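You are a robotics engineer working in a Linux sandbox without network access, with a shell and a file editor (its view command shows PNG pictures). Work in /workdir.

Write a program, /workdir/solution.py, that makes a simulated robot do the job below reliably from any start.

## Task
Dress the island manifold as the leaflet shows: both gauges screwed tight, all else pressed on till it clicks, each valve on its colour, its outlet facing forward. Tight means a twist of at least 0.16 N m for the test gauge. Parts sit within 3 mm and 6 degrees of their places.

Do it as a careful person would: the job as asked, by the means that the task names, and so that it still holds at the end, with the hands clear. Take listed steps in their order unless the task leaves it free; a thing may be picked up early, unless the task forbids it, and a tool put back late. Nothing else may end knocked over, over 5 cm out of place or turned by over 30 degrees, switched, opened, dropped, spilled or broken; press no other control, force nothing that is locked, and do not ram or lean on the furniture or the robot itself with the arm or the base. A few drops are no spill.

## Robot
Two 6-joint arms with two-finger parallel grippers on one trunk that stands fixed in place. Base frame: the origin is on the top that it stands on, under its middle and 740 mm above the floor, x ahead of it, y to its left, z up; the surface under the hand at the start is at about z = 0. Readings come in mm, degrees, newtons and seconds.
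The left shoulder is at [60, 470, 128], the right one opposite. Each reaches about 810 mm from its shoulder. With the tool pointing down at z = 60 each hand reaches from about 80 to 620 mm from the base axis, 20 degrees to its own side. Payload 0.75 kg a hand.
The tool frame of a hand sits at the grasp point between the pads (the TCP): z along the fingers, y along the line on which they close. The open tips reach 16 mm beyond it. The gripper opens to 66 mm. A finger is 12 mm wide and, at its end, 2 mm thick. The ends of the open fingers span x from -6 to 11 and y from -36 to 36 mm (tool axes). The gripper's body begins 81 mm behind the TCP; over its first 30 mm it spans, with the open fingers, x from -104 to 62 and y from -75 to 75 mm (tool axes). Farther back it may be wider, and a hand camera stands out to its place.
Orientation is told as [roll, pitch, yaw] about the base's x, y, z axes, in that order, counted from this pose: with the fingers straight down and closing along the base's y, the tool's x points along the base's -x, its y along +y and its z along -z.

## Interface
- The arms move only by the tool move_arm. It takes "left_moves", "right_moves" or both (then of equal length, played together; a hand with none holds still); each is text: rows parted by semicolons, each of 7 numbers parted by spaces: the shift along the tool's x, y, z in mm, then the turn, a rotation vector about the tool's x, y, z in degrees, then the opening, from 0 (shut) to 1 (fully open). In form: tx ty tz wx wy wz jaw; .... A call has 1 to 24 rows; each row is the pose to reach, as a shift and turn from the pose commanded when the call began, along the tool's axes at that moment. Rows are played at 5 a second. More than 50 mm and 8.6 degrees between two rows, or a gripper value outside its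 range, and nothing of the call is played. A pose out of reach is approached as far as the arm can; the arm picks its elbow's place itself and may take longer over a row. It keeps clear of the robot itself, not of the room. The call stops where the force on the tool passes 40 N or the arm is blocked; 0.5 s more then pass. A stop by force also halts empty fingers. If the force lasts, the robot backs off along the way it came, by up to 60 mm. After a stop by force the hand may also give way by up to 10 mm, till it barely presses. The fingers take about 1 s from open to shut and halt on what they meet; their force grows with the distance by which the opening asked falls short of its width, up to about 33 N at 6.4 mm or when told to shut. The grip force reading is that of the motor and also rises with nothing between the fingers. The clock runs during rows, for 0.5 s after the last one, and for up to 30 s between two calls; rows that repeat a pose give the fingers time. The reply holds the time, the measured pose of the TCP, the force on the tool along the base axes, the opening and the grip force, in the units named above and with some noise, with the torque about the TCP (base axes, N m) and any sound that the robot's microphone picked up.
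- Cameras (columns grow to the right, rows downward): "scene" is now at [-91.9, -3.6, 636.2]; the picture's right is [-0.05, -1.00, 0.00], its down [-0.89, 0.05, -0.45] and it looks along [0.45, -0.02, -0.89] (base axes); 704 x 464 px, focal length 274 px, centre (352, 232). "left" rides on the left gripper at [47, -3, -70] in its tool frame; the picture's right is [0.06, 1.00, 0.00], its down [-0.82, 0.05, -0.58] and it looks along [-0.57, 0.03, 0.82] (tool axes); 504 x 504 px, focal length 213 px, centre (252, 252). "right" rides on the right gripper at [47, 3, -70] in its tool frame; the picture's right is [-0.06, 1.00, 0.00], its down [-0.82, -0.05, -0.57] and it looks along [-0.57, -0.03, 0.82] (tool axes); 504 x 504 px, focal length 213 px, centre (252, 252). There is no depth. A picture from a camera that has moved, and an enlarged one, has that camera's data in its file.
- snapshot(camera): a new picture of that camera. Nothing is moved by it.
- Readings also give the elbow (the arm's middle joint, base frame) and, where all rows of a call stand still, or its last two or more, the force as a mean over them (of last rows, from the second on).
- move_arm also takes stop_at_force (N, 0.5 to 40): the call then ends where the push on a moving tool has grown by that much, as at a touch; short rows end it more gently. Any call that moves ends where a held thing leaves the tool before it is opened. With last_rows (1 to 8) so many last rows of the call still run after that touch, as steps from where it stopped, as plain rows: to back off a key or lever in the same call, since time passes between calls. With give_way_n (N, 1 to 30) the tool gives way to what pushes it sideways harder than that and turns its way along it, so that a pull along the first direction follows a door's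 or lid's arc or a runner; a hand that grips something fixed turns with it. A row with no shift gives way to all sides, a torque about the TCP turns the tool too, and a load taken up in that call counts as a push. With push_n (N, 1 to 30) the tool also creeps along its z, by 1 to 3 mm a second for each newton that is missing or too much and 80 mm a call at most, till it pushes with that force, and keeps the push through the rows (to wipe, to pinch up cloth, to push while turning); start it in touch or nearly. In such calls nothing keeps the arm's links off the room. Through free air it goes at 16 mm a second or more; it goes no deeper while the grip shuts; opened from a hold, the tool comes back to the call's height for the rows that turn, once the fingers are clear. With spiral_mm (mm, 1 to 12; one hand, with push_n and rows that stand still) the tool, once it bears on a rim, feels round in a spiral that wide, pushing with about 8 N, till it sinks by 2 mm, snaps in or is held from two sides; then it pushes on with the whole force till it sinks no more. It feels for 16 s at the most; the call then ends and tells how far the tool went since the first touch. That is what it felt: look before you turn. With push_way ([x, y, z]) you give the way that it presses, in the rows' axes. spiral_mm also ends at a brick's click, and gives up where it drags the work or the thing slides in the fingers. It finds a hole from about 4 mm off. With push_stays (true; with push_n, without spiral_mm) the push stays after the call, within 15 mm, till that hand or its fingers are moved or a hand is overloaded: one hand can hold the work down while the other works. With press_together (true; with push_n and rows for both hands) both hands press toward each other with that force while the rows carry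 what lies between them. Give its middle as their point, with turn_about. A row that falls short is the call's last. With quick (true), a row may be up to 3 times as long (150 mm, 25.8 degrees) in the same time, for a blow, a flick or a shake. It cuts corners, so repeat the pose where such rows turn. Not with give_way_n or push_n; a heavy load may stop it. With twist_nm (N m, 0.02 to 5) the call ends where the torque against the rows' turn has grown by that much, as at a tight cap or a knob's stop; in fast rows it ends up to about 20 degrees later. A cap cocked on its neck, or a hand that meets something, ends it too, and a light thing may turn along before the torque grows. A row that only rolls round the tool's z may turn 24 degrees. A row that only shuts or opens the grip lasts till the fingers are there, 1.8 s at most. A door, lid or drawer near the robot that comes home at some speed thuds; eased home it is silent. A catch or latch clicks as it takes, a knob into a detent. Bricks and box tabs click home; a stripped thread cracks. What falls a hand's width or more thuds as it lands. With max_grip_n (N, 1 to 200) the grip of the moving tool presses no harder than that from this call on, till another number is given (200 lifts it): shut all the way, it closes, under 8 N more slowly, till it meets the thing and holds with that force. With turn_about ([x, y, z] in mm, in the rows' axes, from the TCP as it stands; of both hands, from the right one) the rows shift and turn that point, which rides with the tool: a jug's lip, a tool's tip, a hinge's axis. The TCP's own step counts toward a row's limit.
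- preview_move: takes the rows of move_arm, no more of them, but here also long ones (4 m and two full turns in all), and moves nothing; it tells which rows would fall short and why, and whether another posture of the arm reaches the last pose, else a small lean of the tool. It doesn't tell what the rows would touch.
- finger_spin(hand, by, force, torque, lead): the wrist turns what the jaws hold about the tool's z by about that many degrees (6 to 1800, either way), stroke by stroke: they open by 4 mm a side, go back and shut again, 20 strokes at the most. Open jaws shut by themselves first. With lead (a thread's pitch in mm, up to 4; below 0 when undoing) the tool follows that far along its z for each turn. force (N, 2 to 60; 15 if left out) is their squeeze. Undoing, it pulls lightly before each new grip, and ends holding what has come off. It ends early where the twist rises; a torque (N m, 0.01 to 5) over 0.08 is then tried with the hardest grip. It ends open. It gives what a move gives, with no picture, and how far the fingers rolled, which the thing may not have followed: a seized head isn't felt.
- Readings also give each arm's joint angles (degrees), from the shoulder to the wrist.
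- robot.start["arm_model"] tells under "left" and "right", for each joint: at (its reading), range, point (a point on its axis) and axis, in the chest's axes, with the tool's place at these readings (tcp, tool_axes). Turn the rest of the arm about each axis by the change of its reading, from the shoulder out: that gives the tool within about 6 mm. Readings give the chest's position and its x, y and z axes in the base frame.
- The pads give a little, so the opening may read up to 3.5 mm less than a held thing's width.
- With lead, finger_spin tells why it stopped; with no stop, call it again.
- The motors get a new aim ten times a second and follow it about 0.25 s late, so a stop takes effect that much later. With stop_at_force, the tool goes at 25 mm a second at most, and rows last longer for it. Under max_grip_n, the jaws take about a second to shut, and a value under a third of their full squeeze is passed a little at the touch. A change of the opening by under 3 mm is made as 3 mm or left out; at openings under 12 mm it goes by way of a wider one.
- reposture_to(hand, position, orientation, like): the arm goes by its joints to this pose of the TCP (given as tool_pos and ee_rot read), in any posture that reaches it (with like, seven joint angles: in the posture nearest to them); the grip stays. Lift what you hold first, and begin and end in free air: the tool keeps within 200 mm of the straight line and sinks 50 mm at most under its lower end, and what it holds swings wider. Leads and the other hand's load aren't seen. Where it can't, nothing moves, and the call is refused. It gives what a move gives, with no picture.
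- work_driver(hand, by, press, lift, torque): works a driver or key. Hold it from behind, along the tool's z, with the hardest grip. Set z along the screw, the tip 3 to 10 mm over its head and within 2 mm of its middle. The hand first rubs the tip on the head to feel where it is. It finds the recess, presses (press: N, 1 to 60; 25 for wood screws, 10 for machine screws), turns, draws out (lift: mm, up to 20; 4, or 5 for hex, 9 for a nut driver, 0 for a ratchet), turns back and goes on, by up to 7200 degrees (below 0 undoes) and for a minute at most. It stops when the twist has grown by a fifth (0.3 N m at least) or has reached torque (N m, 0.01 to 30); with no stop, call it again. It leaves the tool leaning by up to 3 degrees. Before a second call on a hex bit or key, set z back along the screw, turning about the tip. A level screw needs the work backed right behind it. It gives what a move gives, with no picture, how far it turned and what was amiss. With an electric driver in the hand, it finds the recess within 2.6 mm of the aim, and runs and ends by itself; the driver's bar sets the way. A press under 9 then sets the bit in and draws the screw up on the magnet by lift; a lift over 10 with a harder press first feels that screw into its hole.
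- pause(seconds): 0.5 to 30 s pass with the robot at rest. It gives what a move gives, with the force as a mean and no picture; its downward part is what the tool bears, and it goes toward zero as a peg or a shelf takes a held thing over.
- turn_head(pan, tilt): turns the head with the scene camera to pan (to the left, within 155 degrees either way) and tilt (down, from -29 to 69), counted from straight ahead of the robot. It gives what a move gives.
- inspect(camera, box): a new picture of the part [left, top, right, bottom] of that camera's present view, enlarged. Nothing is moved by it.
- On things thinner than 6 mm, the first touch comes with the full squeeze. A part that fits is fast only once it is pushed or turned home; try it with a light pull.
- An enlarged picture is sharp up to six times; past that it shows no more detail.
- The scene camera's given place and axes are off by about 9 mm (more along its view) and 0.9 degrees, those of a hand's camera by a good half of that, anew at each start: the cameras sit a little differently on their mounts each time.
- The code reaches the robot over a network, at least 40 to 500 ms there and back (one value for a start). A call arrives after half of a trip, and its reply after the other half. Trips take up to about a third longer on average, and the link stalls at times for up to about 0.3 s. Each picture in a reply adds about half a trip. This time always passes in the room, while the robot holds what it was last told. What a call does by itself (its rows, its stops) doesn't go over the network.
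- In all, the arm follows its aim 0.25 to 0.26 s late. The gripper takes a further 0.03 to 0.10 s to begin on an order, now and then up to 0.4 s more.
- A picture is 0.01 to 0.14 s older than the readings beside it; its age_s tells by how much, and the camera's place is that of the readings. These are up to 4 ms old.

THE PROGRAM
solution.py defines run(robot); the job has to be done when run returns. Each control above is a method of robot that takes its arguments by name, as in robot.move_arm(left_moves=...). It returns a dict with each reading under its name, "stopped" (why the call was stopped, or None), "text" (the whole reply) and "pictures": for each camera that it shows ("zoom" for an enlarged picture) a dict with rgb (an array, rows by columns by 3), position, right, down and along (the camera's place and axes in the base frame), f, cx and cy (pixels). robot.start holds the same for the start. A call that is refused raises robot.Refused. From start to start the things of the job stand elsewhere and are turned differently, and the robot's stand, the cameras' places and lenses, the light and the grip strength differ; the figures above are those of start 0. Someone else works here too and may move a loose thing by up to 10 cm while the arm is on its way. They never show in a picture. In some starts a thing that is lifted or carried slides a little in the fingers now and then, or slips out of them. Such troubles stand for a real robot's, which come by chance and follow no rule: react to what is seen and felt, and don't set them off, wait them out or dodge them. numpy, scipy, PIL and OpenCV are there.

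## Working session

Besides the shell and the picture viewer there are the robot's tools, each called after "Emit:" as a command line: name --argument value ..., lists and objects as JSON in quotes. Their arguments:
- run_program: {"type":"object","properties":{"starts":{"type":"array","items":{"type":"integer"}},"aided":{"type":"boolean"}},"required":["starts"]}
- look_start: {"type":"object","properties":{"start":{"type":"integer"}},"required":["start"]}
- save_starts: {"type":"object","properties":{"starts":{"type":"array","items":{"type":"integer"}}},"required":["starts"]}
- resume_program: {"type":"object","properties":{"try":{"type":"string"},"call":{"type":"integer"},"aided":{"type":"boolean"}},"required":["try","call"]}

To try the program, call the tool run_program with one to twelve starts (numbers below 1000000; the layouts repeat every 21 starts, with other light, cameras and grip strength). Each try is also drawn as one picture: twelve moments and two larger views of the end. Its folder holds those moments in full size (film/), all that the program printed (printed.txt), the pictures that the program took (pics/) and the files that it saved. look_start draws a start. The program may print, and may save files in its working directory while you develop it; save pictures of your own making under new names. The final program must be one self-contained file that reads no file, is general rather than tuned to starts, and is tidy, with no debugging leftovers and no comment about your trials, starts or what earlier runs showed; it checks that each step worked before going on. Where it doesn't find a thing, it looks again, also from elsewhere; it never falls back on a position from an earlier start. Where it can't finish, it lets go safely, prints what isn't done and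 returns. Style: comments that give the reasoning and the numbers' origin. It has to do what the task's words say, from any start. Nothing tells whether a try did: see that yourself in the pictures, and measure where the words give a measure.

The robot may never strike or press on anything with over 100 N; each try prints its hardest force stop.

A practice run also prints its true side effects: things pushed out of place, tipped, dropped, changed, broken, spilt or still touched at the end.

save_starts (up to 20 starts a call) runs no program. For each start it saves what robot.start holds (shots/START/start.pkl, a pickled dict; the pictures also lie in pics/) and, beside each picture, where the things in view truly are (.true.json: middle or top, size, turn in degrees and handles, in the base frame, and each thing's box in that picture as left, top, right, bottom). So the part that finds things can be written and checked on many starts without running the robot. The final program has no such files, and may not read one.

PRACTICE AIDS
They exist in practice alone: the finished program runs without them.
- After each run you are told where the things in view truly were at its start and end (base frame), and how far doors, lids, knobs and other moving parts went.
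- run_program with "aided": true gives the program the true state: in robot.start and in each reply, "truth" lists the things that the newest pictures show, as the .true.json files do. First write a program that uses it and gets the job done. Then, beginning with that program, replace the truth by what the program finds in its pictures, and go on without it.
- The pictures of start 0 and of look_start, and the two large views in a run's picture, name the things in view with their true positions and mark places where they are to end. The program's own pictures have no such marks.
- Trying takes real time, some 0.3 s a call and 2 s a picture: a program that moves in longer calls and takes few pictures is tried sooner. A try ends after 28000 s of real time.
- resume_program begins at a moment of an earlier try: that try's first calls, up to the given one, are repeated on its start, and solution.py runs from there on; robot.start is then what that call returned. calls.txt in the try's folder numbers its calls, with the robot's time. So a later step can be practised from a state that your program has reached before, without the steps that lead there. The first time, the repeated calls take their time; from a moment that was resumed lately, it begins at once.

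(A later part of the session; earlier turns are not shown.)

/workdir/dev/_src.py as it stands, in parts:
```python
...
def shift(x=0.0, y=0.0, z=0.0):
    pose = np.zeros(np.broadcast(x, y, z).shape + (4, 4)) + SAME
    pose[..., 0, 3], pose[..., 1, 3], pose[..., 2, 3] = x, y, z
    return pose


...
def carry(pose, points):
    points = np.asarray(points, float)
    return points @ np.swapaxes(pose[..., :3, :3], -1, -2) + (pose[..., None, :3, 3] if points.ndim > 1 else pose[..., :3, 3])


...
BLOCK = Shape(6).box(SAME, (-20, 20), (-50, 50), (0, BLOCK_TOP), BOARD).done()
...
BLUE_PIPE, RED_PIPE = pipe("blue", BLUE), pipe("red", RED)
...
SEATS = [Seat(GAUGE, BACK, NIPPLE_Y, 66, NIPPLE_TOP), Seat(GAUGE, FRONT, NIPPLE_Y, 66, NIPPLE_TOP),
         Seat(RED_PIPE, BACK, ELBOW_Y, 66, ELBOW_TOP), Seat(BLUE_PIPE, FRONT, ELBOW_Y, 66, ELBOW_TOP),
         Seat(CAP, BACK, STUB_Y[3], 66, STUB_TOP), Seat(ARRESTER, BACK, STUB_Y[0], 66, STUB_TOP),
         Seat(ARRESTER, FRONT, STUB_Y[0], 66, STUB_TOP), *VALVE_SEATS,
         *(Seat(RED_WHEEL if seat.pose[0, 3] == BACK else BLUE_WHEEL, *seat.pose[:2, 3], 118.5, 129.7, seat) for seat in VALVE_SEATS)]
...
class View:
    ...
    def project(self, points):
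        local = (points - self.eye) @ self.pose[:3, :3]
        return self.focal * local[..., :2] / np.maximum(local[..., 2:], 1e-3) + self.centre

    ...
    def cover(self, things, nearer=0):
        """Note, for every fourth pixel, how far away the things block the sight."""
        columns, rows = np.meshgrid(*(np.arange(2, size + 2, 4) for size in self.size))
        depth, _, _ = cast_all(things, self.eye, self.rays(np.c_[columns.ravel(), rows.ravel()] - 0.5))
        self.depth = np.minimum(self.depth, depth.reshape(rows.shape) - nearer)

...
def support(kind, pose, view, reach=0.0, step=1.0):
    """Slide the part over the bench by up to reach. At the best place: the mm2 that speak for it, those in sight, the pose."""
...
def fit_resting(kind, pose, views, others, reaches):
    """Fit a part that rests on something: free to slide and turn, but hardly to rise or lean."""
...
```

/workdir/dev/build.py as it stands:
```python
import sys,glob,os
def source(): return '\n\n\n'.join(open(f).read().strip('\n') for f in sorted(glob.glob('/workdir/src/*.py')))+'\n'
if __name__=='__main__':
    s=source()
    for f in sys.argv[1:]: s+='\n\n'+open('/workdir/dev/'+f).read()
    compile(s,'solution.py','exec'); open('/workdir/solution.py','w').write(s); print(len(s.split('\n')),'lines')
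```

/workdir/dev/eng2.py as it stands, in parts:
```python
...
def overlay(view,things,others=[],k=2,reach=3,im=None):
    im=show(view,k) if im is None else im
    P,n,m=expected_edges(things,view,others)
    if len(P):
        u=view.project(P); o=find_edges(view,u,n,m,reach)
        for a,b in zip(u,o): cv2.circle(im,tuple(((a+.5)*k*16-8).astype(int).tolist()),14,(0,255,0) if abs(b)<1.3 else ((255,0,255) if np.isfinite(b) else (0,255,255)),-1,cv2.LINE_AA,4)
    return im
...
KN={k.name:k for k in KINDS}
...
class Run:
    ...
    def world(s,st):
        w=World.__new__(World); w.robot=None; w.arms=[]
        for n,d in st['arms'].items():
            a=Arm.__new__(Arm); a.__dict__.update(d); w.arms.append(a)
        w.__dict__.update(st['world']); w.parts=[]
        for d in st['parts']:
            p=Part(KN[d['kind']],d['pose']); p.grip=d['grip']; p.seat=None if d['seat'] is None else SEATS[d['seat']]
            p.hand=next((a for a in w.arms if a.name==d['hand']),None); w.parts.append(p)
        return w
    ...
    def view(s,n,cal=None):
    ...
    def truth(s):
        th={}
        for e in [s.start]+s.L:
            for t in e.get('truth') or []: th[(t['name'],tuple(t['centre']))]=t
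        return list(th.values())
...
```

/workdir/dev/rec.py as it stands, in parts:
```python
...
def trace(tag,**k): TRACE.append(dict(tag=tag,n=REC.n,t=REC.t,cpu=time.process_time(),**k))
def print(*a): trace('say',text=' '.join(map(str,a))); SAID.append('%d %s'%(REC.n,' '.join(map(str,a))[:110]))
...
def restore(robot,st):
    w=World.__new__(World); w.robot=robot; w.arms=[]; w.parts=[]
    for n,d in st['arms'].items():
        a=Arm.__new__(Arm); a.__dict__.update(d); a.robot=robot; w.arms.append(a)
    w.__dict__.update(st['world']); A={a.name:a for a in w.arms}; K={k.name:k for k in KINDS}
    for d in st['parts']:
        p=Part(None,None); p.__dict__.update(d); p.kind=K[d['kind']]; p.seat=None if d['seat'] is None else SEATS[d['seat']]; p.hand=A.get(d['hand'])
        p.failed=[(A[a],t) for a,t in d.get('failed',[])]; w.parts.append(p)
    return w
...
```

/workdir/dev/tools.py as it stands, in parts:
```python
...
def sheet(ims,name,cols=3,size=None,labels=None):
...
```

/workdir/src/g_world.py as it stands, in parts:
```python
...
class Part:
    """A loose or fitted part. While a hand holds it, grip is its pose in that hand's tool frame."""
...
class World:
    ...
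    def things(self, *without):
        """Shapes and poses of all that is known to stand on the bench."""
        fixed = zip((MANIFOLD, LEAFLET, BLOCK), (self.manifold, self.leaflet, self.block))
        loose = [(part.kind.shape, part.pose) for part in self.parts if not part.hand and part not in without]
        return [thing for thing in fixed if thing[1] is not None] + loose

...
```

```bash
cd /workdir/dev; export OMP_NUM_THREADS=1 OPENBLAS_NUM_THREADS=1; cat > ana.py <<'EOF'
import sys,pickle,collections,glob,numpy as np
np.set_printoptions(suppress=True,precision=1,linewidth=190)
def A(x): return np.round(np.asarray(x,float),1).tolist()
def load(d):
    d=glob.glob('/workdir/runs/'+d)[0]
    return pickle.load(open(d+'/log.pkl','rb')),pickle.load(open(d+'/trace.pkl','rb'))
def actions(d):
    L,T=load(d); ev=[t for t in T if t['tag'] in('do','say')]
    for a,b in zip(ev,ev[1:]+[T[-1]]):
        pics=sum(len(e['pics']) for e in L[a['n']:b['n']])
        if a['tag']=='say': print(a['n'],'SAY',a['text'][:150],'| calls',b['n']-a['n'],'pics',pics); continue
        p=[x for x in a['args'] if isinstance(x,dict)]
        print(a['n'],'%4.0f'%a['t'],a['what'],a['kind'],np.round(a['place']).astype(int).tolist(),(p[0]['arm'],round(float(p[0]['cost']))) if p else '','| calls',b['n']-a['n'],'pics',pics,'sim %.0f cpu %.0f'%(b['t']-a['t'],b['cpu']-a['cpu']))
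def detail(d,n0,n1,skip=('view','move')):
    L,T=load(d)
    for t in T:
        if n0<=t['n']<=n1 and t['tag'] not in skip:
            o={}
            for k,v in t.items():
                if k in('tag','n','t','cpu','state','args'): continue
                if isinstance(v,np.ndarray): o[k]=A(v[:3,3]) if v.shape==(4,4) else A(v)
                elif isinstance(v,(float,np.floating)): o[k]=round(float(v),2)
                elif isinstance(v,tuple): o[k]=[round(float(x),2) for x in v]
                elif isinstance(v,np.integer): o[k]=int(v)
                else: o[k]=v
            print(t['n'],t['tag'],' '.join(f'{k}={v}' for k,v in o.items()))
if __name__=='__main__':
    if len(sys.argv)==2: actions(sys.argv[1])
    else: detail(sys.argv[1],int(sys.argv[2]),int(sys.argv[3]))
EOF
python3 ana.py 021_start0 | head -120
```

```text
46   70 take gauge [301, -211, 25] ('right', 47) | calls 8 pics 3 sim 29 cpu 1
54  100 set_down gauge [301, -212, 25]  | calls 11 pics 1 sim 18 cpu 4
65  118 take gauge [140, 25, 25] ('left', 8) | calls 13 pics 3 sim 23 cpu 1
78  141 fit_part gauge [139, 25, 25]  | calls 46 pics 10 sim 78 cpu 9
124  219 take gauge [497, -444, 25] ('right', 48) | calls 2 pics 1 sim 5 cpu 2
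126  225 take gauge [498, -443, 25] ('right', 48) | calls 12 pics 3 sim 15 cpu 1
138  240 set_down gauge [498, -443, 25]  | calls 11 pics 1 sim 20 cpu 2
149  259 take gauge [140, 25, 25] ('left', 8) | calls 13 pics 3 sim 18 cpu 1
162  277 fit_part gauge [140, 25, 25]  | calls 78 pics 14 sim 132 cpu 11
240  409 finish gauge [276, 102, 91]  | calls 34 pics 4 sim 61 cpu 2
274  470 finish gauge [276, 102, 91]  | calls 22 pics 4 sim 29 cpu 2
296  499 take red pipe [505, 352, 61] ('left', 8) | calls 4 pics 1 sim 10 cpu 0
300  509 take red pipe [505, 350, 61] ('left', 8) | calls 10 pics 8 sim 5 cpu 1
310  514 take red pipe [518, 359, 61] ('left', 8) | calls 2 pics 1 sim 5 cpu 0
312  519 take red pipe [505, 354, 61] ('left', 7) | calls 2 pics 1 sim 1 cpu 0
314  520 take red pipe [505, 353, 61] ('left', 8) | calls 10 pics 8 sim 8 cpu 1
324  529 take red pipe [518, 360, 61] ('left', 8) | calls 10 pics 8 sim 7 cpu 1
334  536 take red pipe [518, 360, 61] ('left', 8) | calls 10 pics 8 sim 8 cpu 1
344  544 take red pipe [518, 359, 61] ('left', 8) | calls 10 pics 8 sim 7 cpu 1
354  551 take red pipe [518, 359, 61] ('left', 8) | calls 10 pics 8 sim 7 cpu 1
364  558 take red pipe [518, 360, 61] ('left', 8) | calls 10 pics 8 sim 7 cpu 1
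374  566 take red pipe [518, 359, 61] ('left', 8) | calls 2 pics 1 sim 5 cpu 0
376  570 take red pipe [505, 354, 61] ('left', 7) | calls 2 pics 1 sim 1 cpu 0
378  572 take red pipe [504, 353, 61] ('left', 7) | calls 10 pics 8 sim 9 cpu 1
388  580 take red pipe [518, 360, 61] ('left', 8) | calls 10 pics 8 sim 7 cpu 1
398  588 take red pipe [517, 359, 61] ('left', 8) | calls 10 pics 8 sim 7 cpu 1
408  595 take red pipe [518, 359, 61] ('left', 8) | calls 10 pics 8 sim 7 cpu 1
418  602 take red pipe [518, 360, 61] ('left', 8) | calls 10 pics 8 sim 7 cpu 1
428  610 take red pipe [518, 360, 61] ('left', 8) | calls 10 pics 8 sim 7 cpu 1
438  617 take red pipe [518, 360, 61] ('left', 8) | calls 10 pics 8 sim 8 cpu 1
448  625 take red pipe [518, 360, 61] ('left', 8) | calls 10 pics 8 sim 7 cpu 1
458  632 take red pipe [518, 360, 61] ('left', 8) | calls 10 pics 8 sim 7 cpu 1
468  639 take red pipe [517, 359, 61] ('left', 8) | calls 10 pics 8 sim 7 cpu 1
478  646 take red pipe [518, 360, 61] ('left', 8) | calls 10 pics 8 sim 8 cpu 1
488  654 take red pipe [517, 359, 61] ('left', 8) | calls 2 pics 1 sim 5 cpu 0
490  659 take red pipe [505, 354, 61] ('left', 7) | calls 2 pics 1 sim 2 cpu 0
492  660 take red pipe [505, 353, 61] ('left', 8) | calls 10 pics 8 sim 9 cpu 1
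502  669 take red pipe [517, 359, 61] ('left', 8) | calls 10 pics 8 sim 8 cpu 1
512  677 take red pipe [518, 359, 61] ('left', 8) | calls 10 pics 8 sim 8 cpu 1
522  684 take red pipe [518, 359, 61] ('left', 8) | calls 10 pics 8 sim 8 cpu 1
532  692 take red pipe [517, 359, 61] ('left', 8) | calls 10 pics 8 sim 8 cpu 1
542  700 take blue pipe [490, 297, 61] ('left', 7) | calls 2 pics 1 sim 4 cpu 0
544  704 take blue pipe [490, 296, 61] ('left', 7) | calls 10 pics 8 sim 4 cpu 1
554  708 take blue pipe [490, 297, 61] ('left', 7) | calls 10 pics 8 sim 9 cpu 1
564  718 take blue pipe [504, 304, 61] ('left', 7) | calls 10 pics 8 sim 9 cpu 1
574  726 take blue pipe [504, 304, 61] ('left', 7) | calls 10 pics 8 sim 9 cpu 1
584  735 take blue pipe [503, 304, 61] ('left', 7) | calls 10 pics 8 sim 8 cpu 1
594  743 take blue pipe [504, 304, 61] ('left', 7) | calls 10 pics 8 sim 9 cpu 1
604  752 take blue pipe [504, 304, 61] ('left', 7) | calls 10 pics 8 sim 9 cpu 1
614  761 take blue pipe [504, 304, 61] ('left', 8) | calls 10 pics 8 sim 7 cpu 1
624  768 take blue pipe [504, 304, 61] ('left', 7) | calls 3 pics 2 sim 5 cpu 1
627  773 take blue pipe [491, 299, 61] ('left', 7) | calls 2 pics 1 sim 2 cpu 0
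629  775 take blue pipe [491, 299, 61] ('left', 7) | calls 2 pics 1 sim 1 cpu 0
631  776 take blue pipe [491, 299, 61] ('left', 7) | calls 10 pics 8 sim 6 cpu 1
641  782 take blue pipe [504, 304, 61] ('left', 8) | calls 3 pics 2 sim 4 cpu 1
644  786 take blue pipe [491, 296, 61] ('left', 7) | calls 2 pics 1 sim 2 cpu 0
646  788 take blue pipe [490, 296, 61] ('left', 7) | calls 10 pics 8 sim 10 cpu 1
656  798 take blue pipe [490, 297, 61] ('left', 7) | calls 10 pics 8 sim 9 cpu 1
666  807 take blue pipe [490, 297, 61] ('left', 7) | calls 10 pics 8 sim 9 cpu 1
676  816 take blue pipe [490, 297, 61] ('left', 7) | calls 10 pics 8 sim 9 cpu 1
686  825 take blue pipe [504, 304, 61] ('left', 7) | calls 3 pics 2 sim 5 cpu 1
689  830 take blue pipe [491, 299, 61] ('left', 7) | calls 10 pics 8 sim 9 cpu 1
699  839 take blue pipe [504, 304, 61] ('left', 8) | calls 10 pics 8 sim 8 cpu 1
709  847 take blue pipe [504, 304, 61] ('left', 8) | calls 10 pics 8 sim 8 cpu 1
719  855 take blue pipe [504, 304, 61] ('left', 7) | calls 10 pics 8 sim 9 cpu 2
729  864 take blue pipe [504, 304, 61] ('left', 7) | calls 3 pics 2 sim 5 cpu 1
732  869 take blue pipe [491, 299, 61] ('left', 7) | calls 2 pics 1 sim 6 cpu 0
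734  874 take blue pipe [490, 296, 61] ('left', 7) | calls 10 pics 8 sim 10 cpu 1
744  884 take blue pipe [505, 304, 61] ('left', 7) | calls 10 pics 8 sim 9 cpu 1
754  893 take blue pipe [504, 304, 61] ('left', 7) | calls 10 pics 8 sim 9 cpu 1
764  902 take blue pipe [503, 304, 61] ('left', 7) | calls 10 pics 8 sim 8 cpu 1
774  909 take cap [338, -288, 16] ('right', 12) | calls 2 pics 1 sim 4 cpu 0
776  914 take cap [339, -288, 16] ('right', 12) | calls 2 pics 1 sim 1 cpu 0
778  915 take cap [339, -289, 16] ('right', 12) | calls 2 pics 1 sim 2 cpu 0
780  917 take cap [339, -289, 16] ('right', 12) | calls 12 pics 3 sim 14 cpu 0
792  931 fit_part cap [339, -289, 16]  | calls 49 pics 14 sim 61 cpu 8
841  992 take arrester [271, 423, 12] ('left', 27) | calls 7 pics 2 sim 12 cpu 0
848 SAY back arrester: the left arm was stopped: stopped in row 5 (left hand): the held thing left the tool; the commanded pose is now the measured one | calls 2 pics 1
850 1005 take arrester [287, 402, 12] ('left', 27) | calls 10 pics 3 sim 11 cpu 0
860 1016 fit_part arrester [287, 400, 12]  | calls 119 pics 40 sim 149 cpu 17
979 1165 take arrester [451, -199, 12] ('right', 36) | calls 12 pics 3 sim 18 cpu 1
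991 1183 fit_part arrester [450, -199, 12]  | calls 44 pics 12 sim 63 cpu 11
1035 1246 take red valve [199, 138, 12] ('left', 54) | calls 13 pics 3 sim 23 cpu 1
1048 1269 hand_over red valve [198, 138, 12] ('right', 45) | calls 22 pics 4 sim 37 cpu 1
1070 1306 fit_part red valve [198, 138, 12]  | calls 67 pics 22 sim 90 cpu 18
1137 1396 take yellow valve [200, 316, 12] ('left', 49) | calls 12 pics 3 sim 17 cpu 1
1149 1413 hand_over yellow valve [199, 315, 12] ('right', 44) | calls 20 pics 4 sim 35 cpu 1
1169 1448 fit_part yellow valve [199, 315, 12]  | calls 124 pics 38 sim 164 cpu 24
1293 1612 take blue valve [564, 460, 12] ('left', 52) | calls 10 pics 3 sim 14 cpu 1
1303 1626 hand_over blue valve [562, 460, 12] ('right', 46) | calls 25 pics 4 sim 45 cpu 4
1328 1671 fit_part blue valve [562, 460, 12]  | calls 45 pics 14 sim 62 cpu 12
1373 1732 take green valve [333, 247, 12] ('left', 58) | calls 10 pics 3 sim 15 cpu 1
1383 1747 hand_over green valve [331, 247, 12] ('right', 45) | calls 20 pics 4 sim 34 cpu 1
1403 1781 fit_part green valve [331, 247, 12]  | calls 51 pics 14 sim 69 cpu 12
1454 1850 take white valve [448, 148, 12] ('left', 58) | calls 6 pics 1 sim 14 cpu 1
1460 1864 take white valve [448, 148, 12] ('left', 66) | calls 12 pics 3 sim 15 cpu 1
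1472 1879 hand_over white valve [447, 148, 12] ('right', 44) | calls 20 pics 4 sim 33 cpu 1
1492 1912 fit_part white valve [447, 148, 12]  | calls 39 pics 12 sim 50 cpu 8
1531 1962 take red handwheel [361, -355, 10] ('right', 13) | calls 9 pics 3 sim 12 cpu 0
1540 1974 fit_part red handwheel [362, -355, 10]  | calls 33 pics 10 sim 41 cpu 4
1573 2015 take red handwheel [200, -310, 10] ('right', 12) | calls 13 pics 3 sim 17 cpu 1
1586 2032 fit_part red handwheel [201, -310, 10]  | calls 58 pics 20 sim 71 cpu 13
1644 2103 take blue handwheel [436, -333, 10] ('right', 11) | calls 11 pics 3 sim 16 cpu 0
1655 2119 fit_part blue handwheel [436, -333, 10]  | calls 53 pics 14 sim 69 cpu 9
1708 2188 take blue handwheel [122, -91, 10] ('right', 11) | calls 3 pics 1 sim 5 cpu 1
1711 2193 take blue handwheel [123, -92, 10] ('right', 11) | calls 9 pics 3 sim 10 cpu 0
1720 2203 fit_part blue handwheel [122, -92, 10]  | calls 89 pics 30 sim 113 cpu 19
1809 2316 take blue handwheel [235, -382, 10] ('right', 12) | calls 10 pics 3 sim 13 cpu 0
1819 2329 fit_part blue handwheel [236, -382, 10]  | calls 33 pics 10 sim 44 cpu 7
1852 SAY Not done: back red pipe, front blue pipe | calls 0 pics 0
```

```bash
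cd /workdir/dev; python3 ana.py 021_start0 296 330; python3 ana.py 021_start0 46 296 | cut -c1-260
```

```text
296 sight near=[0.74, 458.0] far=[0.84, 766.0] pose=[318.0, 12.6, 0.3] far_pose=[318.3, 12.5, 0.3] doubt=[0.0, 0.1, 0.1, 0.1, 0.1, 0.0]
296 seated kind=gauge share=0.65 count=201 miss=[-0.6, -0.0, -1.0, -0.2, 1.4, -3.1] doubt=[0.3, 0.2, 0.1, 0.3, 0.4, 5.1]
296 do what=take kind=red pipe place=[504.9, 351.9, 61.0]
300 locate kind=red pipe ev=0.89 shows=508.65 share=0.63 count=31 pose=[504.7, 350.1, 6.0] before=[504.9, 351.9, 6.0]
300 do what=take kind=red pipe place=[504.7, 350.1, 61.0]
302 locate kind=red pipe ev=0.9 shows=508.65 share=0.46 count=23 pose=[504.6, 350.4, 6.0] before=[504.7, 350.1, 6.0]
310 do what=take kind=red pipe place=[517.5, 359.4, 61.0]
312 locate kind=red pipe ev=0.59 shows=508.65 share=0.64 count=34 pose=[504.5, 353.7, 6.0] before=[517.5, 359.4, 6.0]
312 do what=take kind=red pipe place=[504.5, 353.7, 61.0]
314 locate kind=red pipe ev=0.84 shows=508.65 share=0.72 count=39 pose=[504.6, 353.2, 6.0] before=[504.5, 353.7, 6.0]
314 do what=take kind=red pipe place=[504.6, 353.2, 61.0]
316 locate kind=red pipe ev=0.83 shows=508.65 share=0.58 count=29 pose=[504.3, 350.1, 6.0] before=[504.6, 353.2, 6.0]
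324 do what=take kind=red pipe place=[517.8, 359.6, 61.0]
326 locate kind=red pipe ev=0.37 shows=508.65 share=0.05 count=3 pose=[509.9, 368.2, 6.0] before=[517.8, 359.6, 6.0]
46 do what=take kind=gauge place=[300.6, -211.0, 25.0]
48 locate kind=gauge ev=0.93 shows=2317.14 share=0.73 count=164 pose=[301.0, -211.2, 0.0] before=[300.6, -211.0, 0.0]
50 reached miss=[0.0, -0.5, -0.4, -0.1, 0.0, 0.1] force=[2.0, 1.8, 4.8]
51 locate kind=gauge ev=0.86 shows=2469.92 share=0.65 count=144 pose=[300.8, -211.8, 0.0] before=[301.0, -211.2, 0.0]
54 held kind=gauge share=0.41 count=81 grip=[-1.7, 0.3, 41.1] before=[0.3, -0.1, 42.1] doubt=[0.2, 0.2, 0.3, 0.8, 0.5, 3.9] tool=[301.8, -212.0, 86.2]
54 do what=set_down kind=gauge place=[300.8, -211.8, 25.0]
58 held kind=gauge share=0.43 count=88 grip=[0.8, 0.4, 43.3] before=[-1.7, 0.3, 41.1] doubt=[0.2, 0.4, 0.3, 0.7, 0.4, 3.6] tool=[139.6, 23.4, 74.1]
65 do what=take kind=gauge place=[139.6, 24.9, 25.0]
68 locate kind=gauge ev=0.98 shows=2317.14 share=0.67 count=152 pose=[139.6, 25.2, 0.0] before=[139.6, 24.9, 0.0]
74 reached miss=[-0.0, -0.0, -1.6, 0.1, 0.0, 0.3] force=[1.2, -3.2, 3.4]
75 locate kind=gauge ev=0.83 shows=2444.46 share=0.61 count=135 pose=[139.0, 25.2, 0.0] before=[139.6, 25.2, 0.0]
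78 held kind=gauge share=0.47 count=95 grip=[-1.0, -0.4, 44.3] before=[0.8, 0.0, 43.9] doubt=[0.1, 0.4, 0.3, 0.7, 0.4, 3.7] tool=[139.6, 26.6, 87.0]
78 do what=fit_part kind=gauge place=[139.0, 25.2, 25.0]
82 sight near=[0.67, 540.0] far=[0.85, 688.0] pose=[318.7, 12.6, 0.0] far_pose=[318.7, 12.5, -0.1] doubt=[0.1, 0.1, 0.1, 0.1, 0.1, 0.0]
82 held kind=gauge share=0.46 count=160 grip=[2.3, 1.0, 43.3] before=[-1.0, -0.4, 44.3] doubt=[0.1, 0.2, 0.1, 0.3, 0.2, 3.9] tool=[359.9, 102.7, 148.0]
82 hover miss=[-0.0, -4.1, 21.2, -5.3, 0.1, 0.6] count=0
89 sight near=[0.66, 507.0] far=[0.85, 676.0] pose=[318.3, 12.7, 0.1] far_pose=[318.7, 12.5, -0.1] doubt=[0.1, 0.1, 0.1, 0.1, 0.1, 0.0]
89 held kind=gauge share=0.48 count=173 grip=[2.6, 0.7, 43.2] before=[2.3, 1.0, 43.3] doubt=[0.1, 0.1, 0.1, 0.3, 0.3, 1.9] tool=[360.4, 103.4, 130.2]
89 hover miss=[0.0, -1.5, 3.1, -0.7, -0.1, -2.0] count=1
96 sight near=[0.65, 502.0] far=[0.85, 671.0] pose=[318.6, 12.6, 0.1] far_pose=[318.7, 12.5, -0.1] doubt=[0.1, 0.0, 0.1, 0.1, 0.1, 0.0]
96 held kind=gauge share=0.45 count=164 grip=[2.5, 0.7, 43.2] before=[2.6, 0.7, 43.2] doubt=[0.1, 0.2, 0.1, 0.4, 0.3, 3.9] tool=[360.3, 102.5, 128.4]
96 hover miss=[-0.4, 0.1, 1.2, 0.2, 0.3, 0.2] count=2
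99 sight near=[0.62, 460.0] far=[0.84, 661.0] pose=[318.5, 12.5, -0.2] far_pose=[318.6, 12.5, -0.1] doubt=[0.1, 0.0, 0.1, 0.1, 0.1, 0.0]
99 held kind=gauge share=0.45 count=159 grip=[2.3, 0.8, 43.3] before=[2.5, 0.7, 43.2] doubt=[0.1, 0.2, 0.1, 0.4, 0.3, 3.3] tool=[361.0, 103.5, 118.5]
99 entered miss=[-0.4, -1.1, -3.2, 0.3, 0.5, 0.8] force=[2.6, -0.9, 4.5]
102 stroke turned=81.91 torque=[0.3, -0.0, 0.1] force=[1.8, 0.2, 4.6] tool=[359.5, 103.5, 112.3] stopped=None gap=49.1 heard=
106 stroke turned=381.45 torque=[0.4, -0.2, 0.0] force=[1.6, -0.2, 3.4] tool=[359.1, 103.8, 109.6] stopped=None gap=49.1 heard=
110 stroke turned=680.55 torque=[0.3, -0.1, 0.1] force=[-0.1, 1.1, 2.3] tool=[360.0, 103.3, 108.2] stopped=None gap=49.1 heard=
114 stroke turned=929.32 torque=[0.2, -0.0, 0.0] force=[0.2, 0.3, 1.1] tool=[360.0, 102.9, 106.9] stopped=None gap=49.1 heard=
115 stroke turned=980.12 torque=[0.5, 0.2, 0.1] force=[4.4, -4.7, 4.4] tool=[359.9, 103.1, 106.4] stopped=None gap=49.1 heard=
119 stroke turned=1104.18 torque=[0.2, 0.2, -0.2] force=[1.5, -1.7, 1.8] tool=[360.5, 102.9, 104.6] stopped=stopped in row 23 (left hand): the torque grew by the amount asked; the commanded pose is now the measured one gap=49.1 heard=
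120 stroke turned=1104.18 torque=[-0.0, -0.3, 0.5] force=[-4.0, 4.4, 0.0] tool=[360.5, 102.9, 104.6] stopped=None gap=49.1 heard=
124 sight near=[0.75, 462.0] far=[0.84, 644.0] pose=[318.0, 13.0, -0.2] far_pose=[318.6, 12.5, -0.1] doubt=[0.1, 0.1, 0.2, 0.1, 0.1, 0.0]
124 seated kind=gauge share=0.6 count=261 miss=[-1.6, -0.3, -2.1, -0.3, 1.6, -0.1] doubt=[0.3, 0.2, 0.2, 0.3, 0.3, 7.8]
124 do what=take kind=gauge place=[497.5, -444.1, 25.0]
126 locate kind=gauge ev=0.95 shows=2317.14 share=0.73 count=164 pose=[498.1, -443.0, 0.0] before=[497.5, -444.1, 0.0]
126 do what=take kind=gauge place=[498.1, -443.0, 25.0]
128 locate kind=gauge ev=0.95 shows=2317.14 share=0.72 count=162 pose=[498.2, -442.6, 0.0] before=[498.1, -443.0, 0.0]
134 reached miss=[-1.8, 0.3, -0.7, 0.3, -0.4, -0.1] force=[2.8, 0.0, 4.7]
135 locate kind=gauge ev=0.81 shows=2469.92 share=0.53 count=118 pose=[497.9, -442.9, 0.0] before=[498.2, -442.6, 0.0]
138 held kind=gauge share=0.4 count=82 grip=[1.3, 0.5, 43.9] before=[1.8, 0.3, 42.6] doubt=[0.1, 0.1, 0.3, 0.6, 0.5, 4.0] tool=[500.6, -441.6, 83.5]
138 do what=set_down kind=gauge place=[497.9, -442.9, 25.0]
142 held kind=gauge share=0.46 count=96 grip=[3.2, 0.4, 47.3] before=[1.3, 0.5, 43.9] doubt=[0.2, 0.2, 0.3, 0.7, 0.5, 4.0] tool=[142.8, 26.8, 72.7]
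149 do what=take kind=gauge place=[140.0, 24.8, 25.0]
154 locate kind=gauge ev=0.98 shows=2317.14 share=0.67 count=149 pose=[140.1, 25.4, 0.0] before=[140.0, 24.8, 0.0]
158 reached miss=[0.6, -0.8, 0.7, -0.1, -0.0, -0.1] force=[0.5, -2.1, 3.3]
159 locate kind=gauge ev=0.93 shows=2469.92 share=0.53 count=118 pose=[139.8, 25.1, 0.0] before=[140.1, 25.4, 0.0]
162 held kind=gauge share=0.43 count=88 grip=[-0.5, -0.2, 41.7] before=[-0.7, -0.0, 41.8] doubt=[0.2, 0.3, 0.3, 0.6, 0.4, 3.9] tool=[139.8, 26.1, 82.6]
162 do what=fit_part kind=gauge place=[139.8, 25.1, 25.0]
166 sight near=[0.68, 570.0] far=[0.85, 828.0] pose=[317.7, 12.5, 0.5] far_pose=[318.4, 12.6, 0.2] doubt=[0.1, 0.1, 0.2, 0.1, 0.1, 0.0]
166 held kind=gauge share=0.61 count=144 grip=[-0.1, 0.5, 41.1] before=[-0.5, -0.2, 41.7] doubt=[0.1, 0.3, 0.2, 0.3, 0.2, 3.9] tool=[276.9, 104.9, 138.5]
166 hover miss=[-1.5, 2.6, 13.6, 1.0, 1.2, 0.9] count=0
173 sight near=[0.68, 582.0] far=[0.85, 810.0] pose=[317.2, 12.2, 0.7] far_pose=[318.3, 12.6, 0.2] doubt=[0.1, 0.0, 0.1, 0.1, 0.1, 0.0]
173 held kind=gauge share=0.57 count=124 grip=[0.1, -0.1, 41.3] before=[-0.1, 0.5, 41.1] doubt=[0.1, 0.4, 0.2, 0.5, 0.3, 3.7] tool=[276.0, 104.0, 123.4]
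173 hover miss=[-0.5, 0.6, -1.8, -0.4, 0.3, -0.4] count=1
180 sight near=[0.7, 609.0] far=[0.86, 814.0] pose=[317.4, 12.3, 0.4] far_pose=[318.3, 12.5, 0.2] doubt=[0.1, 0.0, 0.1, 0.1, 0.1, 0.0]
180 held kind=gauge share=0.52 count=112 grip=[-0.3, -0.1, 41.5] before=[0.1, -0.1, 41.3] doubt=[0.2, 0.2, 0.2, 0.5, 0.3, 3.9] tool=[274.5, 101.8, 126.6]
180 hover miss=[1.1, -1.7, 1.3, -0.2, -0.2, -0.0] count=2
187 sight near=[0.7, 598.0] far=[0.85, 807.0] pose=[317.4, 12.0, 0.6] far_pose=[318.3, 12.5, 0.2] doubt=[0.1, 0.0, 0.1, 0.1, 0.1, 0.0]
187 held kind=gauge share=0.52 count=110 grip=[-0.1, -0.1, 41.4] before=[-0.3, -0.1, 41.5] doubt=[0.1, 0.3, 0.2, 0.5, 0.3, 3.9] tool=[274.9, 102.8, 125.3]
187 hover miss=[-0.3, -0.7, 0.1, 0.2, 0.6, 0.3] count=3
194 sight near=[0.68, 589.0] far=[0.85, 810.0] pose=[317.4, 12.0, 0.7] far_pose=[318.3, 12.5, 0.2] doubt=[0.1, 0.0, 0.2, 0.0, 0.1, 0.0]
194 held kind=gauge share=0.56 count=118 grip=[0.3, 0.4, 41.1] before=[-0.1, -0.1, 41.4] doubt=[0.1, 0.3, 0.2, 0.5, 0.3, 3.9] tool=[275.0, 101.6, 126.4]
194 hover miss=[1.0, -0.9, 1.5, 0.6, 0.3, -0.1] count=4
201 sight near=[0.67, 560.0] far=[0.85, 800.0] pose=[317.3, 12.0, 0.7] far_pose=[318.3, 12.5, 0.2] doubt=[0.1, 0.0, 0.1, 0.0, 0.1, 0.0]
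201 held kind=gauge share=0.54 count=117 grip=[-0.2, -0.2, 41.6] before=[0.3, 0.4, 41.1] doubt=[0.1, 0.2, 0.2, 0.5, 0.2, 3.9] tool=[275.7, 103.3, 113.3]
201 entered miss=[0.5, -0.4, -7.1, -0.7, -0.2, -0.2] force=[1.2, -0.6, 3.5]
204 stroke turned=149.47 torque=[-0.2, 0.3, 0.0] force=[3.2, -6.2, 4.0] tool=[275.9, 102.4, 111.0] stopped=None gap=49.6 heard=
208 stroke turned=448.48 torque=[-0.1, 0.3, 0.0] force=[2.8, -3.0, 4.5] tool=[274.4, 103.4, 107.4] stopped=None gap=49.1 heard=
212 stroke turned=746.96 torque=[-0.6, 0.0, 0.1] force=[1.2, -0.9, -0.1] tool=[274.3, 103.3, 105.3] stopped=None gap=49.1 heard=
216 stroke turned=929.36 torque=[-0.3, 0.2, -0.0] force=[3.5, -7.8, 0.2] tool=[275.4, 101.1, 104.2] stopped=None gap=49.5 heard=
217 stroke turned=1047.17 torque=[-0.5, 0.0, 0.1] force=[0.7, -1.5, 1.4] tool=[274.7, 103.5, 103.4] stopped=None gap=49.5 heard=
221 stroke turned=1085.04 torque=[0.4, 0.3, -0.4] force=[2.6, -1.7, 0.9] tool=[276.7, 104.1, 102.7] stopped=stopped in row 8 (left hand): the torque grew by the amount asked; the commanded pose is now the measured one gap=49.6 heard=
222 stroke turned=1085.04 torque=[0.2, 0.4, 0.2] force=[3.0, -4.1, 2.0] tool=[276.7, 104.1, 102.7] stopped=None gap=49.6 heard=
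223 stroke turned=1107.39 torque=[0.4, 0.2, -0.3] force=[1.3, -2.4, 0.0] tool=[281.3, 106.1, 102.7] stopped=stopped in row 5 (left hand): the torque grew by the amount asked; the commanded pose is now the measured one gap=49.5 heard=
224 stroke turned=1107.39 torque=[0.5, 0.4, 0.3] force=[2.7, -5.2, 3.2] tool=[281.3, 106.1, 102.7] stopped=None gap=49.5 heard=
225 stroke turned=1140.17 torque=[0.2, 0.2, -0.2] force=[3.8, -5.5, 2.7] tool=[294.1, 102.7, 103.1] stopped=stopped in row 7 (left hand): the torque grew by the amount asked; the commanded pose is now the measured one gap=45.9 heard=
226 stroke turned=1140.17 torque=[0.4, 0.0, 0.3] force=[-0.4, -1.0, -6.6] tool=[294.5, 102.6, 103.1] stopped=None gap=45.6 heard=
227 stroke turned=1149.21 torque=[0.0, -0.1, 0.0] force=[0.5, -0.1, 0.2] tool=[299.4, 98.2, 103.7] stopped=stopped in row 3 (left hand): the torque grew by the amount asked; the commanded pose is now the measured one gap=41.1 heard=
228 stroke turned=1149.21 torque=[0.5, 0.0, 0.2] force=[4.1, -8.2, -0.4] tool=[300.5, 96.9, 103.3] stopped=None gap=39.4 heard=
229 stroke turned=1155.89 torque=[-0.3, -0.1, 0.0] force=[-1.3, 3.3, -0.7] tool=[303.6, 92.0, 104.1] stopped=stopped in row 3 (left hand): the torque grew by the amount asked; the commanded pose is now the measured one gap=33.7 heard=
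230 stroke turned=1155.89 torque=[0.1, -0.1, 0.2] force=[2.6, -4.8, 0.0] tool=[304.1, 90.5, 104.1] stopped=None gap=32.1 heard=
231 stroke turned=1198.89 torque=[-0.1, -0.1, -0.0] force=[-1.1, 0.2, -1.2] tool=[291.8, 66.4, 109.9] stopped=stopped in row 8 (left hand): the held thing left the tool; the commanded pose is now the measured one gap=0.0 heard=
232 stroke turned=1198.89 torque=[0.2, 0.0, 0.0] force=[-0.8, -0.3, 0.6] tool=[291.4, 66.0, 109.8] stopped=None gap=0.0 heard=
233 stroke turned=1335.39 torque=[0.1, 0.1, 0.1] force=[-0.3, -1.9, 1.4] tool=[286.9, 62.8, 110.1] stopped=None gap=0.0 heard=
240 sight near=[0.71, 618.0] far=[0.84, 780.0] pose=[317.9, 12.9, 0.2] far_pose=[318.3, 12.6, 0.3] doubt=[0.0, 0.1, 0.1, 0.1, 0.1, 0.0]
240 seated kind=gauge share=0.77 count=123 miss=[-0.3, -0.1, -1.0, 0.1, 0.6, 3.7] doubt=[0.3, 0.3, 0.3, 0.4, 0.4, 3.7]
240 do what=finish kind=gauge place=[276.0, 102.4, 91.0]
245 sight near=[0.83, 563.0] far=[0.85, 825.0] pose=[318.0, 12.7, -0.5] far_pose=[318.3, 12.5, 0.2] doubt=[0.1, 0.1, 0.2, 0.1, 0.1, 0.0]
253 stroke turned=11.23 torque=[-0.0, 0.1, -0.2] force=[1.6, -0.8, -0.7] tool=[274.7, 101.8, 108.5] stopped=stopped in row 3 (left hand): the torque grew by the amount asked; the commanded pose is now the measured one gap=49.3 heard=
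254 stroke turned=11.23 torque=[-0.0, 0.1, 0.3] force=[-0.2, 0.4, 0.1] tool=[274.6, 101.8, 108.4] stopped=None gap=49.3 heard=
255 stroke turned=252.94 torque=[0.0, 0.2, 0.4] force=[1.9, -3.2, 0.9] tool=[276.4, 102.2, 108.0] stopped=None gap=49.3 heard=
259 stroke turned=264.93 torque=[-0.2, 0.2, -0.1] force=[-0.8, 1.8, 0.2] tool=[275.9, 102.3, 107.4] stopped=stopped in row 3 (left hand): the torque grew by the amount asked; the commanded pose is now the measured one gap=49.1 heard=
260 stroke turned=264.93 torque=[0.2, 0.2, 0.2] force=[1.0, -3.9, 0.2] tool=[275.9, 102.3, 107.4] stopped=None gap=49.1 heard=
261 stroke turned=364.16 torque=[0.2, 0.1, -0.3] force=[-0.9, 1.9, -0.1] tool=[264.0, 107.3, 105.5] stopped=stopped in row 6 (left hand): the torque grew by the amount asked; the commanded pose is now the measured one gap=46.1 heard=
262 stroke turned=364.16 torque=[-0.2, 0.1, 0.2] force=[-2.4, 2.6, 0.9] tool=[263.7, 107.4, 105.6] stopped=None gap=45.6 heard=
263 stroke turned=394.48 torque=[-0.0, 0.1, -0.2] force=[0.0, 1.6, 2.3] tool=[266.3, 115.2, 104.7] stopped=stopped in row 3 (left hand): the torque grew by the amount asked; the commanded pose is now the measured one gap=43.9 heard=
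264 stroke turned=394.48 torque=[0.0, -0.1, 0.3] force=[-1.0, 1.8, 0.8] tool=[266.3, 115.2, 104.7] stopped=None gap=43.5 heard=
265 stroke turned=473.28 torque=[0.0, -0.0, -0.0] force=[-0.1, 0.9, 1.0] tool=[297.0, 130.6, 105.9] stopped=stopped in row 4 (left hand): the held thing left the tool; the commanded pose is now the measured one gap=9.7 heard=
266 stroke turned=473.28 torque=[-0.0, 0.0, 0.1] force=[-0.1, 4.7, -1.4] tool=[298.9, 130.6, 105.9] stopped=None gap=0.0 heard=
267 stroke turned=547.81 torque=[-0.1, -0.1, -0.0] force=[0.8, 2.4, 1.7] tool=[301.2, 131.2, 106.3] stopped=None gap=0.0 heard=
274 sight near=[0.66, 634.0] far=[0.84, 814.0] pose=[318.4, 12.6, 0.2] far_pose=[318.4, 12.5, 0.2] doubt=[0.1, 0.1, 0.1, 0.1, 0.1, 0.0]
274 seated kind=gauge share=0.57 count=225 miss=[-0.3, 0.1, -0.8, -0.2, 1.2, 0.9] doubt=[0.3, 0.2, 0.2, 0.3, 0.4, 2.2]
274 do what=finish kind=gauge place=[276.0, 102.4, 91.0]
279 sight near=[0.81, 554.0] far=[0.86, 836.0] pose=[318.0, 12.5, -0.4] far_pose=[318.3, 12.5, 0.2] doubt=[0.1, 0.1, 0.2, 0.1, 0.1, 0.0]
283 stroke turned=11.11 torque=[-0.5, -0.2, -0.1] force=[-1.8, 3.7, -1.8] tool=[276.1, 102.9, 108.8] stopped=stopped in row 3 (left hand): the torque grew by the amount asked; the commanded pose is now the measured one gap=49.1 heard=
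284 stroke turned=11.11 torque=[-0.2, -0.4, 0.2] force=[-3.4, 5.4, -1.5] tool=[276.2, 102.9, 108.8] stopped=None gap=49.1 heard=
285 stroke turned=44.28 torque=[-0.5, 0.0, -0.1] force=[0.4, -2.2, 0.7] tool=[277.7, 102.7, 108.9] stopped=stopped in row 4 (left hand): the torque grew by the amount asked; the commanded pose is now the measured one gap=49.8 heard=
286 stroke turned=44.28 torque=[0.2, 0.2, 0.2] force=[-0.2, 0.4, -0.2] tool=[277.6, 102.7, 108.9] stopped=None gap=49.6 heard=
287 stroke turned=84.42 torque=[-0.1, -0.1, -0.2] force=[0.7, -1.2, 3.4] tool=[276.8, 102.0, 108.8] stopped=stopped in row 4 (left hand): the torque grew by the amount asked; the commanded pose is now the measured one gap=49.6 heard=
288 stroke turned=84.42 torque=[-0.1, 0.0, 0.2] force=[-1.1, -0.2, -0.1] tool=[276.8, 102.1, 108.8] stopped=None gap=49.6 heard=
289 stroke turned=168.43 torque=[-0.1, -0.0, -0.3] force=[0.2, 0.7, -0.4] tool=[273.8, 99.8, 108.8] stopped=stopped in row 5 (left hand): the torque grew by the amount asked; the commanded pose is now the measured one gap=49.6 heard=
290 stroke turned=168.43 torque=[0.2, 0.1, 0.3] force=[2.6, -5.0, 3.5] tool=[273.8, 99.8, 108.8] stopped=None gap=49.6 heard=
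291 stroke turned=212.79 torque=[-0.1, 0.0, -0.4] force=[0.9, -0.6, 0.4] tool=[271.1, 101.8, 108.3] stopped=stopped in row 3 (left hand): the torque grew by the amount asked; the commanded pose is now the measured one gap=49.6 heard=
292 stroke turned=212.79 torque=[-0.2, -0.3, 0.3] force=[-2.0, 3.6, -0.5] tool=[271.1, 101.8, 108.3] stopped=None gap=49.6 heard=
296 sight near=[0.74, 458.0] far=[0.84, 766.0] pose=[318.0, 12.6, 0.3] far_pose=[318.3, 12.5, 0.3] doubt=[0.0, 0.1, 0.1, 0.1, 0.1, 0.0]
296 seated kind=gauge share=0.65 count=201 miss=[-0.6, -0.0, -1.0, -0.2, 1.4, -3.1] doubt=[0.3, 0.2, 0.1, 0.3, 0.4, 5.1]
296 do what=take kind=red pipe place=[504.9, 351.9, 61.0]
```

```bash
cd /workdir/dev; export OMP_NUM_THREADS=1 OPENBLAS_NUM_THREADS=1; sed -n 1,40p tools.py; cat >> eng2.py <<'EOF'
def trace(*a,**k): pass
EOF
python3 - <<'EOF'
import re
s=open('/workdir/dev/eng2.py').read()
s=s.replace("""        for d in st['parts']:
            p=Part(KN[d['kind']],d['pose']); p.grip=d['grip']; p.seat=None if d['seat'] is None else SEATS[d['seat']]
            p.hand=next((a for a in w.arms if a.name==d['hand']),None); w.parts.append(p)""","""        A={a.name:a for a in w.arms}
        for d in st['parts']:
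            p=Part(None,None); p.__dict__.update(d); p.kind=KN[d['kind']]; p.seat=None if d['seat'] is None else SEATS[d['seat']]
            p.hand=A.get(d['hand']); p.failed=[(A[a],t) for a,t in d.get('failed',[])]; w.parts.append(p)""")
open('/workdir/dev/eng2.py','w').write(s)
EOF
cat > t20.py <<'EOF'
from eng2 import *
R=Run('021_start0'); ims=[]
for n in (300,302,312,316,544,546):
    v=R.view(n); w=v.w
    p=[p for p in w.parts if p.kind is (RED_PIPE if n<500 else BLUE_PIPE)][0]
    v.cover(w.things(p)+v.screens)
    sp,sh,pose=support(p.kind,p.pose,v,6,2)
    fit=fit_resting(p.kind,pose,[v],w.things(p),(4,2,1.2))
    print(n,pose[:3,3],fit.pose[:3,3],fit.share,fit.count)
    im=overlay(v,[(p.kind.shape,fit.pose)],w.things(p)+[(BLOCK,shift(*fit.pose[:2,3]))],k=3)
    c=(v.project(carry(fit.pose,(0,0,80)))*3).astype(int)
    ims.append(im[max(c[1]-250,0):c[1]+250,max(c[0]-250,0):c[0]+250])
sheet(ims,'a',3)
print([t for t in R.truth() if 'pipe' in t['name']])
EOF
python3 t20.py
```

```text
import pickle, glob, numpy as np, os
from PIL import Image, ImageDraw
def load(run):
    d=glob.glob(f'/workdir/runs/{run:03d}_*')[0] if isinstance(run,int) else run
    L=pickle.load(open(d+'/log.pkl','rb'))
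    fs=sorted([f for f in glob.glob(d+'/pics/*.png') if int(os.path.basename(f).split('_')[0])>0],key=lambda f:int(os.path.basename(f).split('_')[0])); k=0
    for e in L:
        for c,p in e['pics'].items(): p['file']=fs[k]; k+=1
    return L
def pics(L,tag=None):
    out=[]
    for e in L:
        for c,p in e['pics'].items():
            if tag is None or e['tag']==tag:
                p['rgb']=np.array(Image.open(p['file']).convert('RGB')); p['e']=e; out.append(p)
    return out
def sheet(ims,name,cols=3,size=None,labels=None):
    ims=[Image.open(i).convert('RGB') if isinstance(i,str) else (Image.fromarray(i) if isinstance(i,np.ndarray) else i) for i in ims]
    if size: ims=[i.resize((size,round(i.height*size/i.width)),Image.LANCZOS) for i in ims]
    w=max(i.width for i in ims); h=max(i.height for i in ims)
    W=Image.new('RGB',(w*cols,h*((len(ims)+cols-1)//cols)))
    for k,i in enumerate(ims):
        W.paste(i,((k%cols)*w,(k//cols)*h)); ImageDraw.Draw(W).text(((k%cols)*w+3,(k//cols)*h+3),str(labels[k] if labels else k),fill='yellow')
    W.save('/workdir/pics/'+name+'.png')
300 [504.86 349.86   6.  ] [504.66 350.06   6.  ] 0.6326530612244898 31
302 [502.66 350.06   6.  ] [504.61 350.44   6.  ] 0.46 23
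312 [511.51 353.38   6.  ] [504.54 353.72   6.  ] 0.6415094339622641 34
316 [504.56 351.17   6.  ] [504.31 350.05   6.  ] 0.58 29
544 [490.43 297.18   6.  ] [490.34 295.87   6.  ] 0.6923076923076923 36
546 [492.34 295.87   6.  ] [490.3  295.56   6.  ] 0.5 24
[{'name': 'red supply pipe', 'centre': [507.0, 348.0, 61.0], 'size': [22.0, 22.0, 110.0], 'yaw': -105.0, 'tilt': 0, 'foot_top_z': [6.0, 116.0]}, {'name': 'blue supply pipe', 'centre': [493.0, 294.0, 61.0], 'size': [22.0, 22.0, 110.0], 'yaw': -105.0, 'tilt': 0, 'foot_top_z': [6.0, 116.0]}]
```

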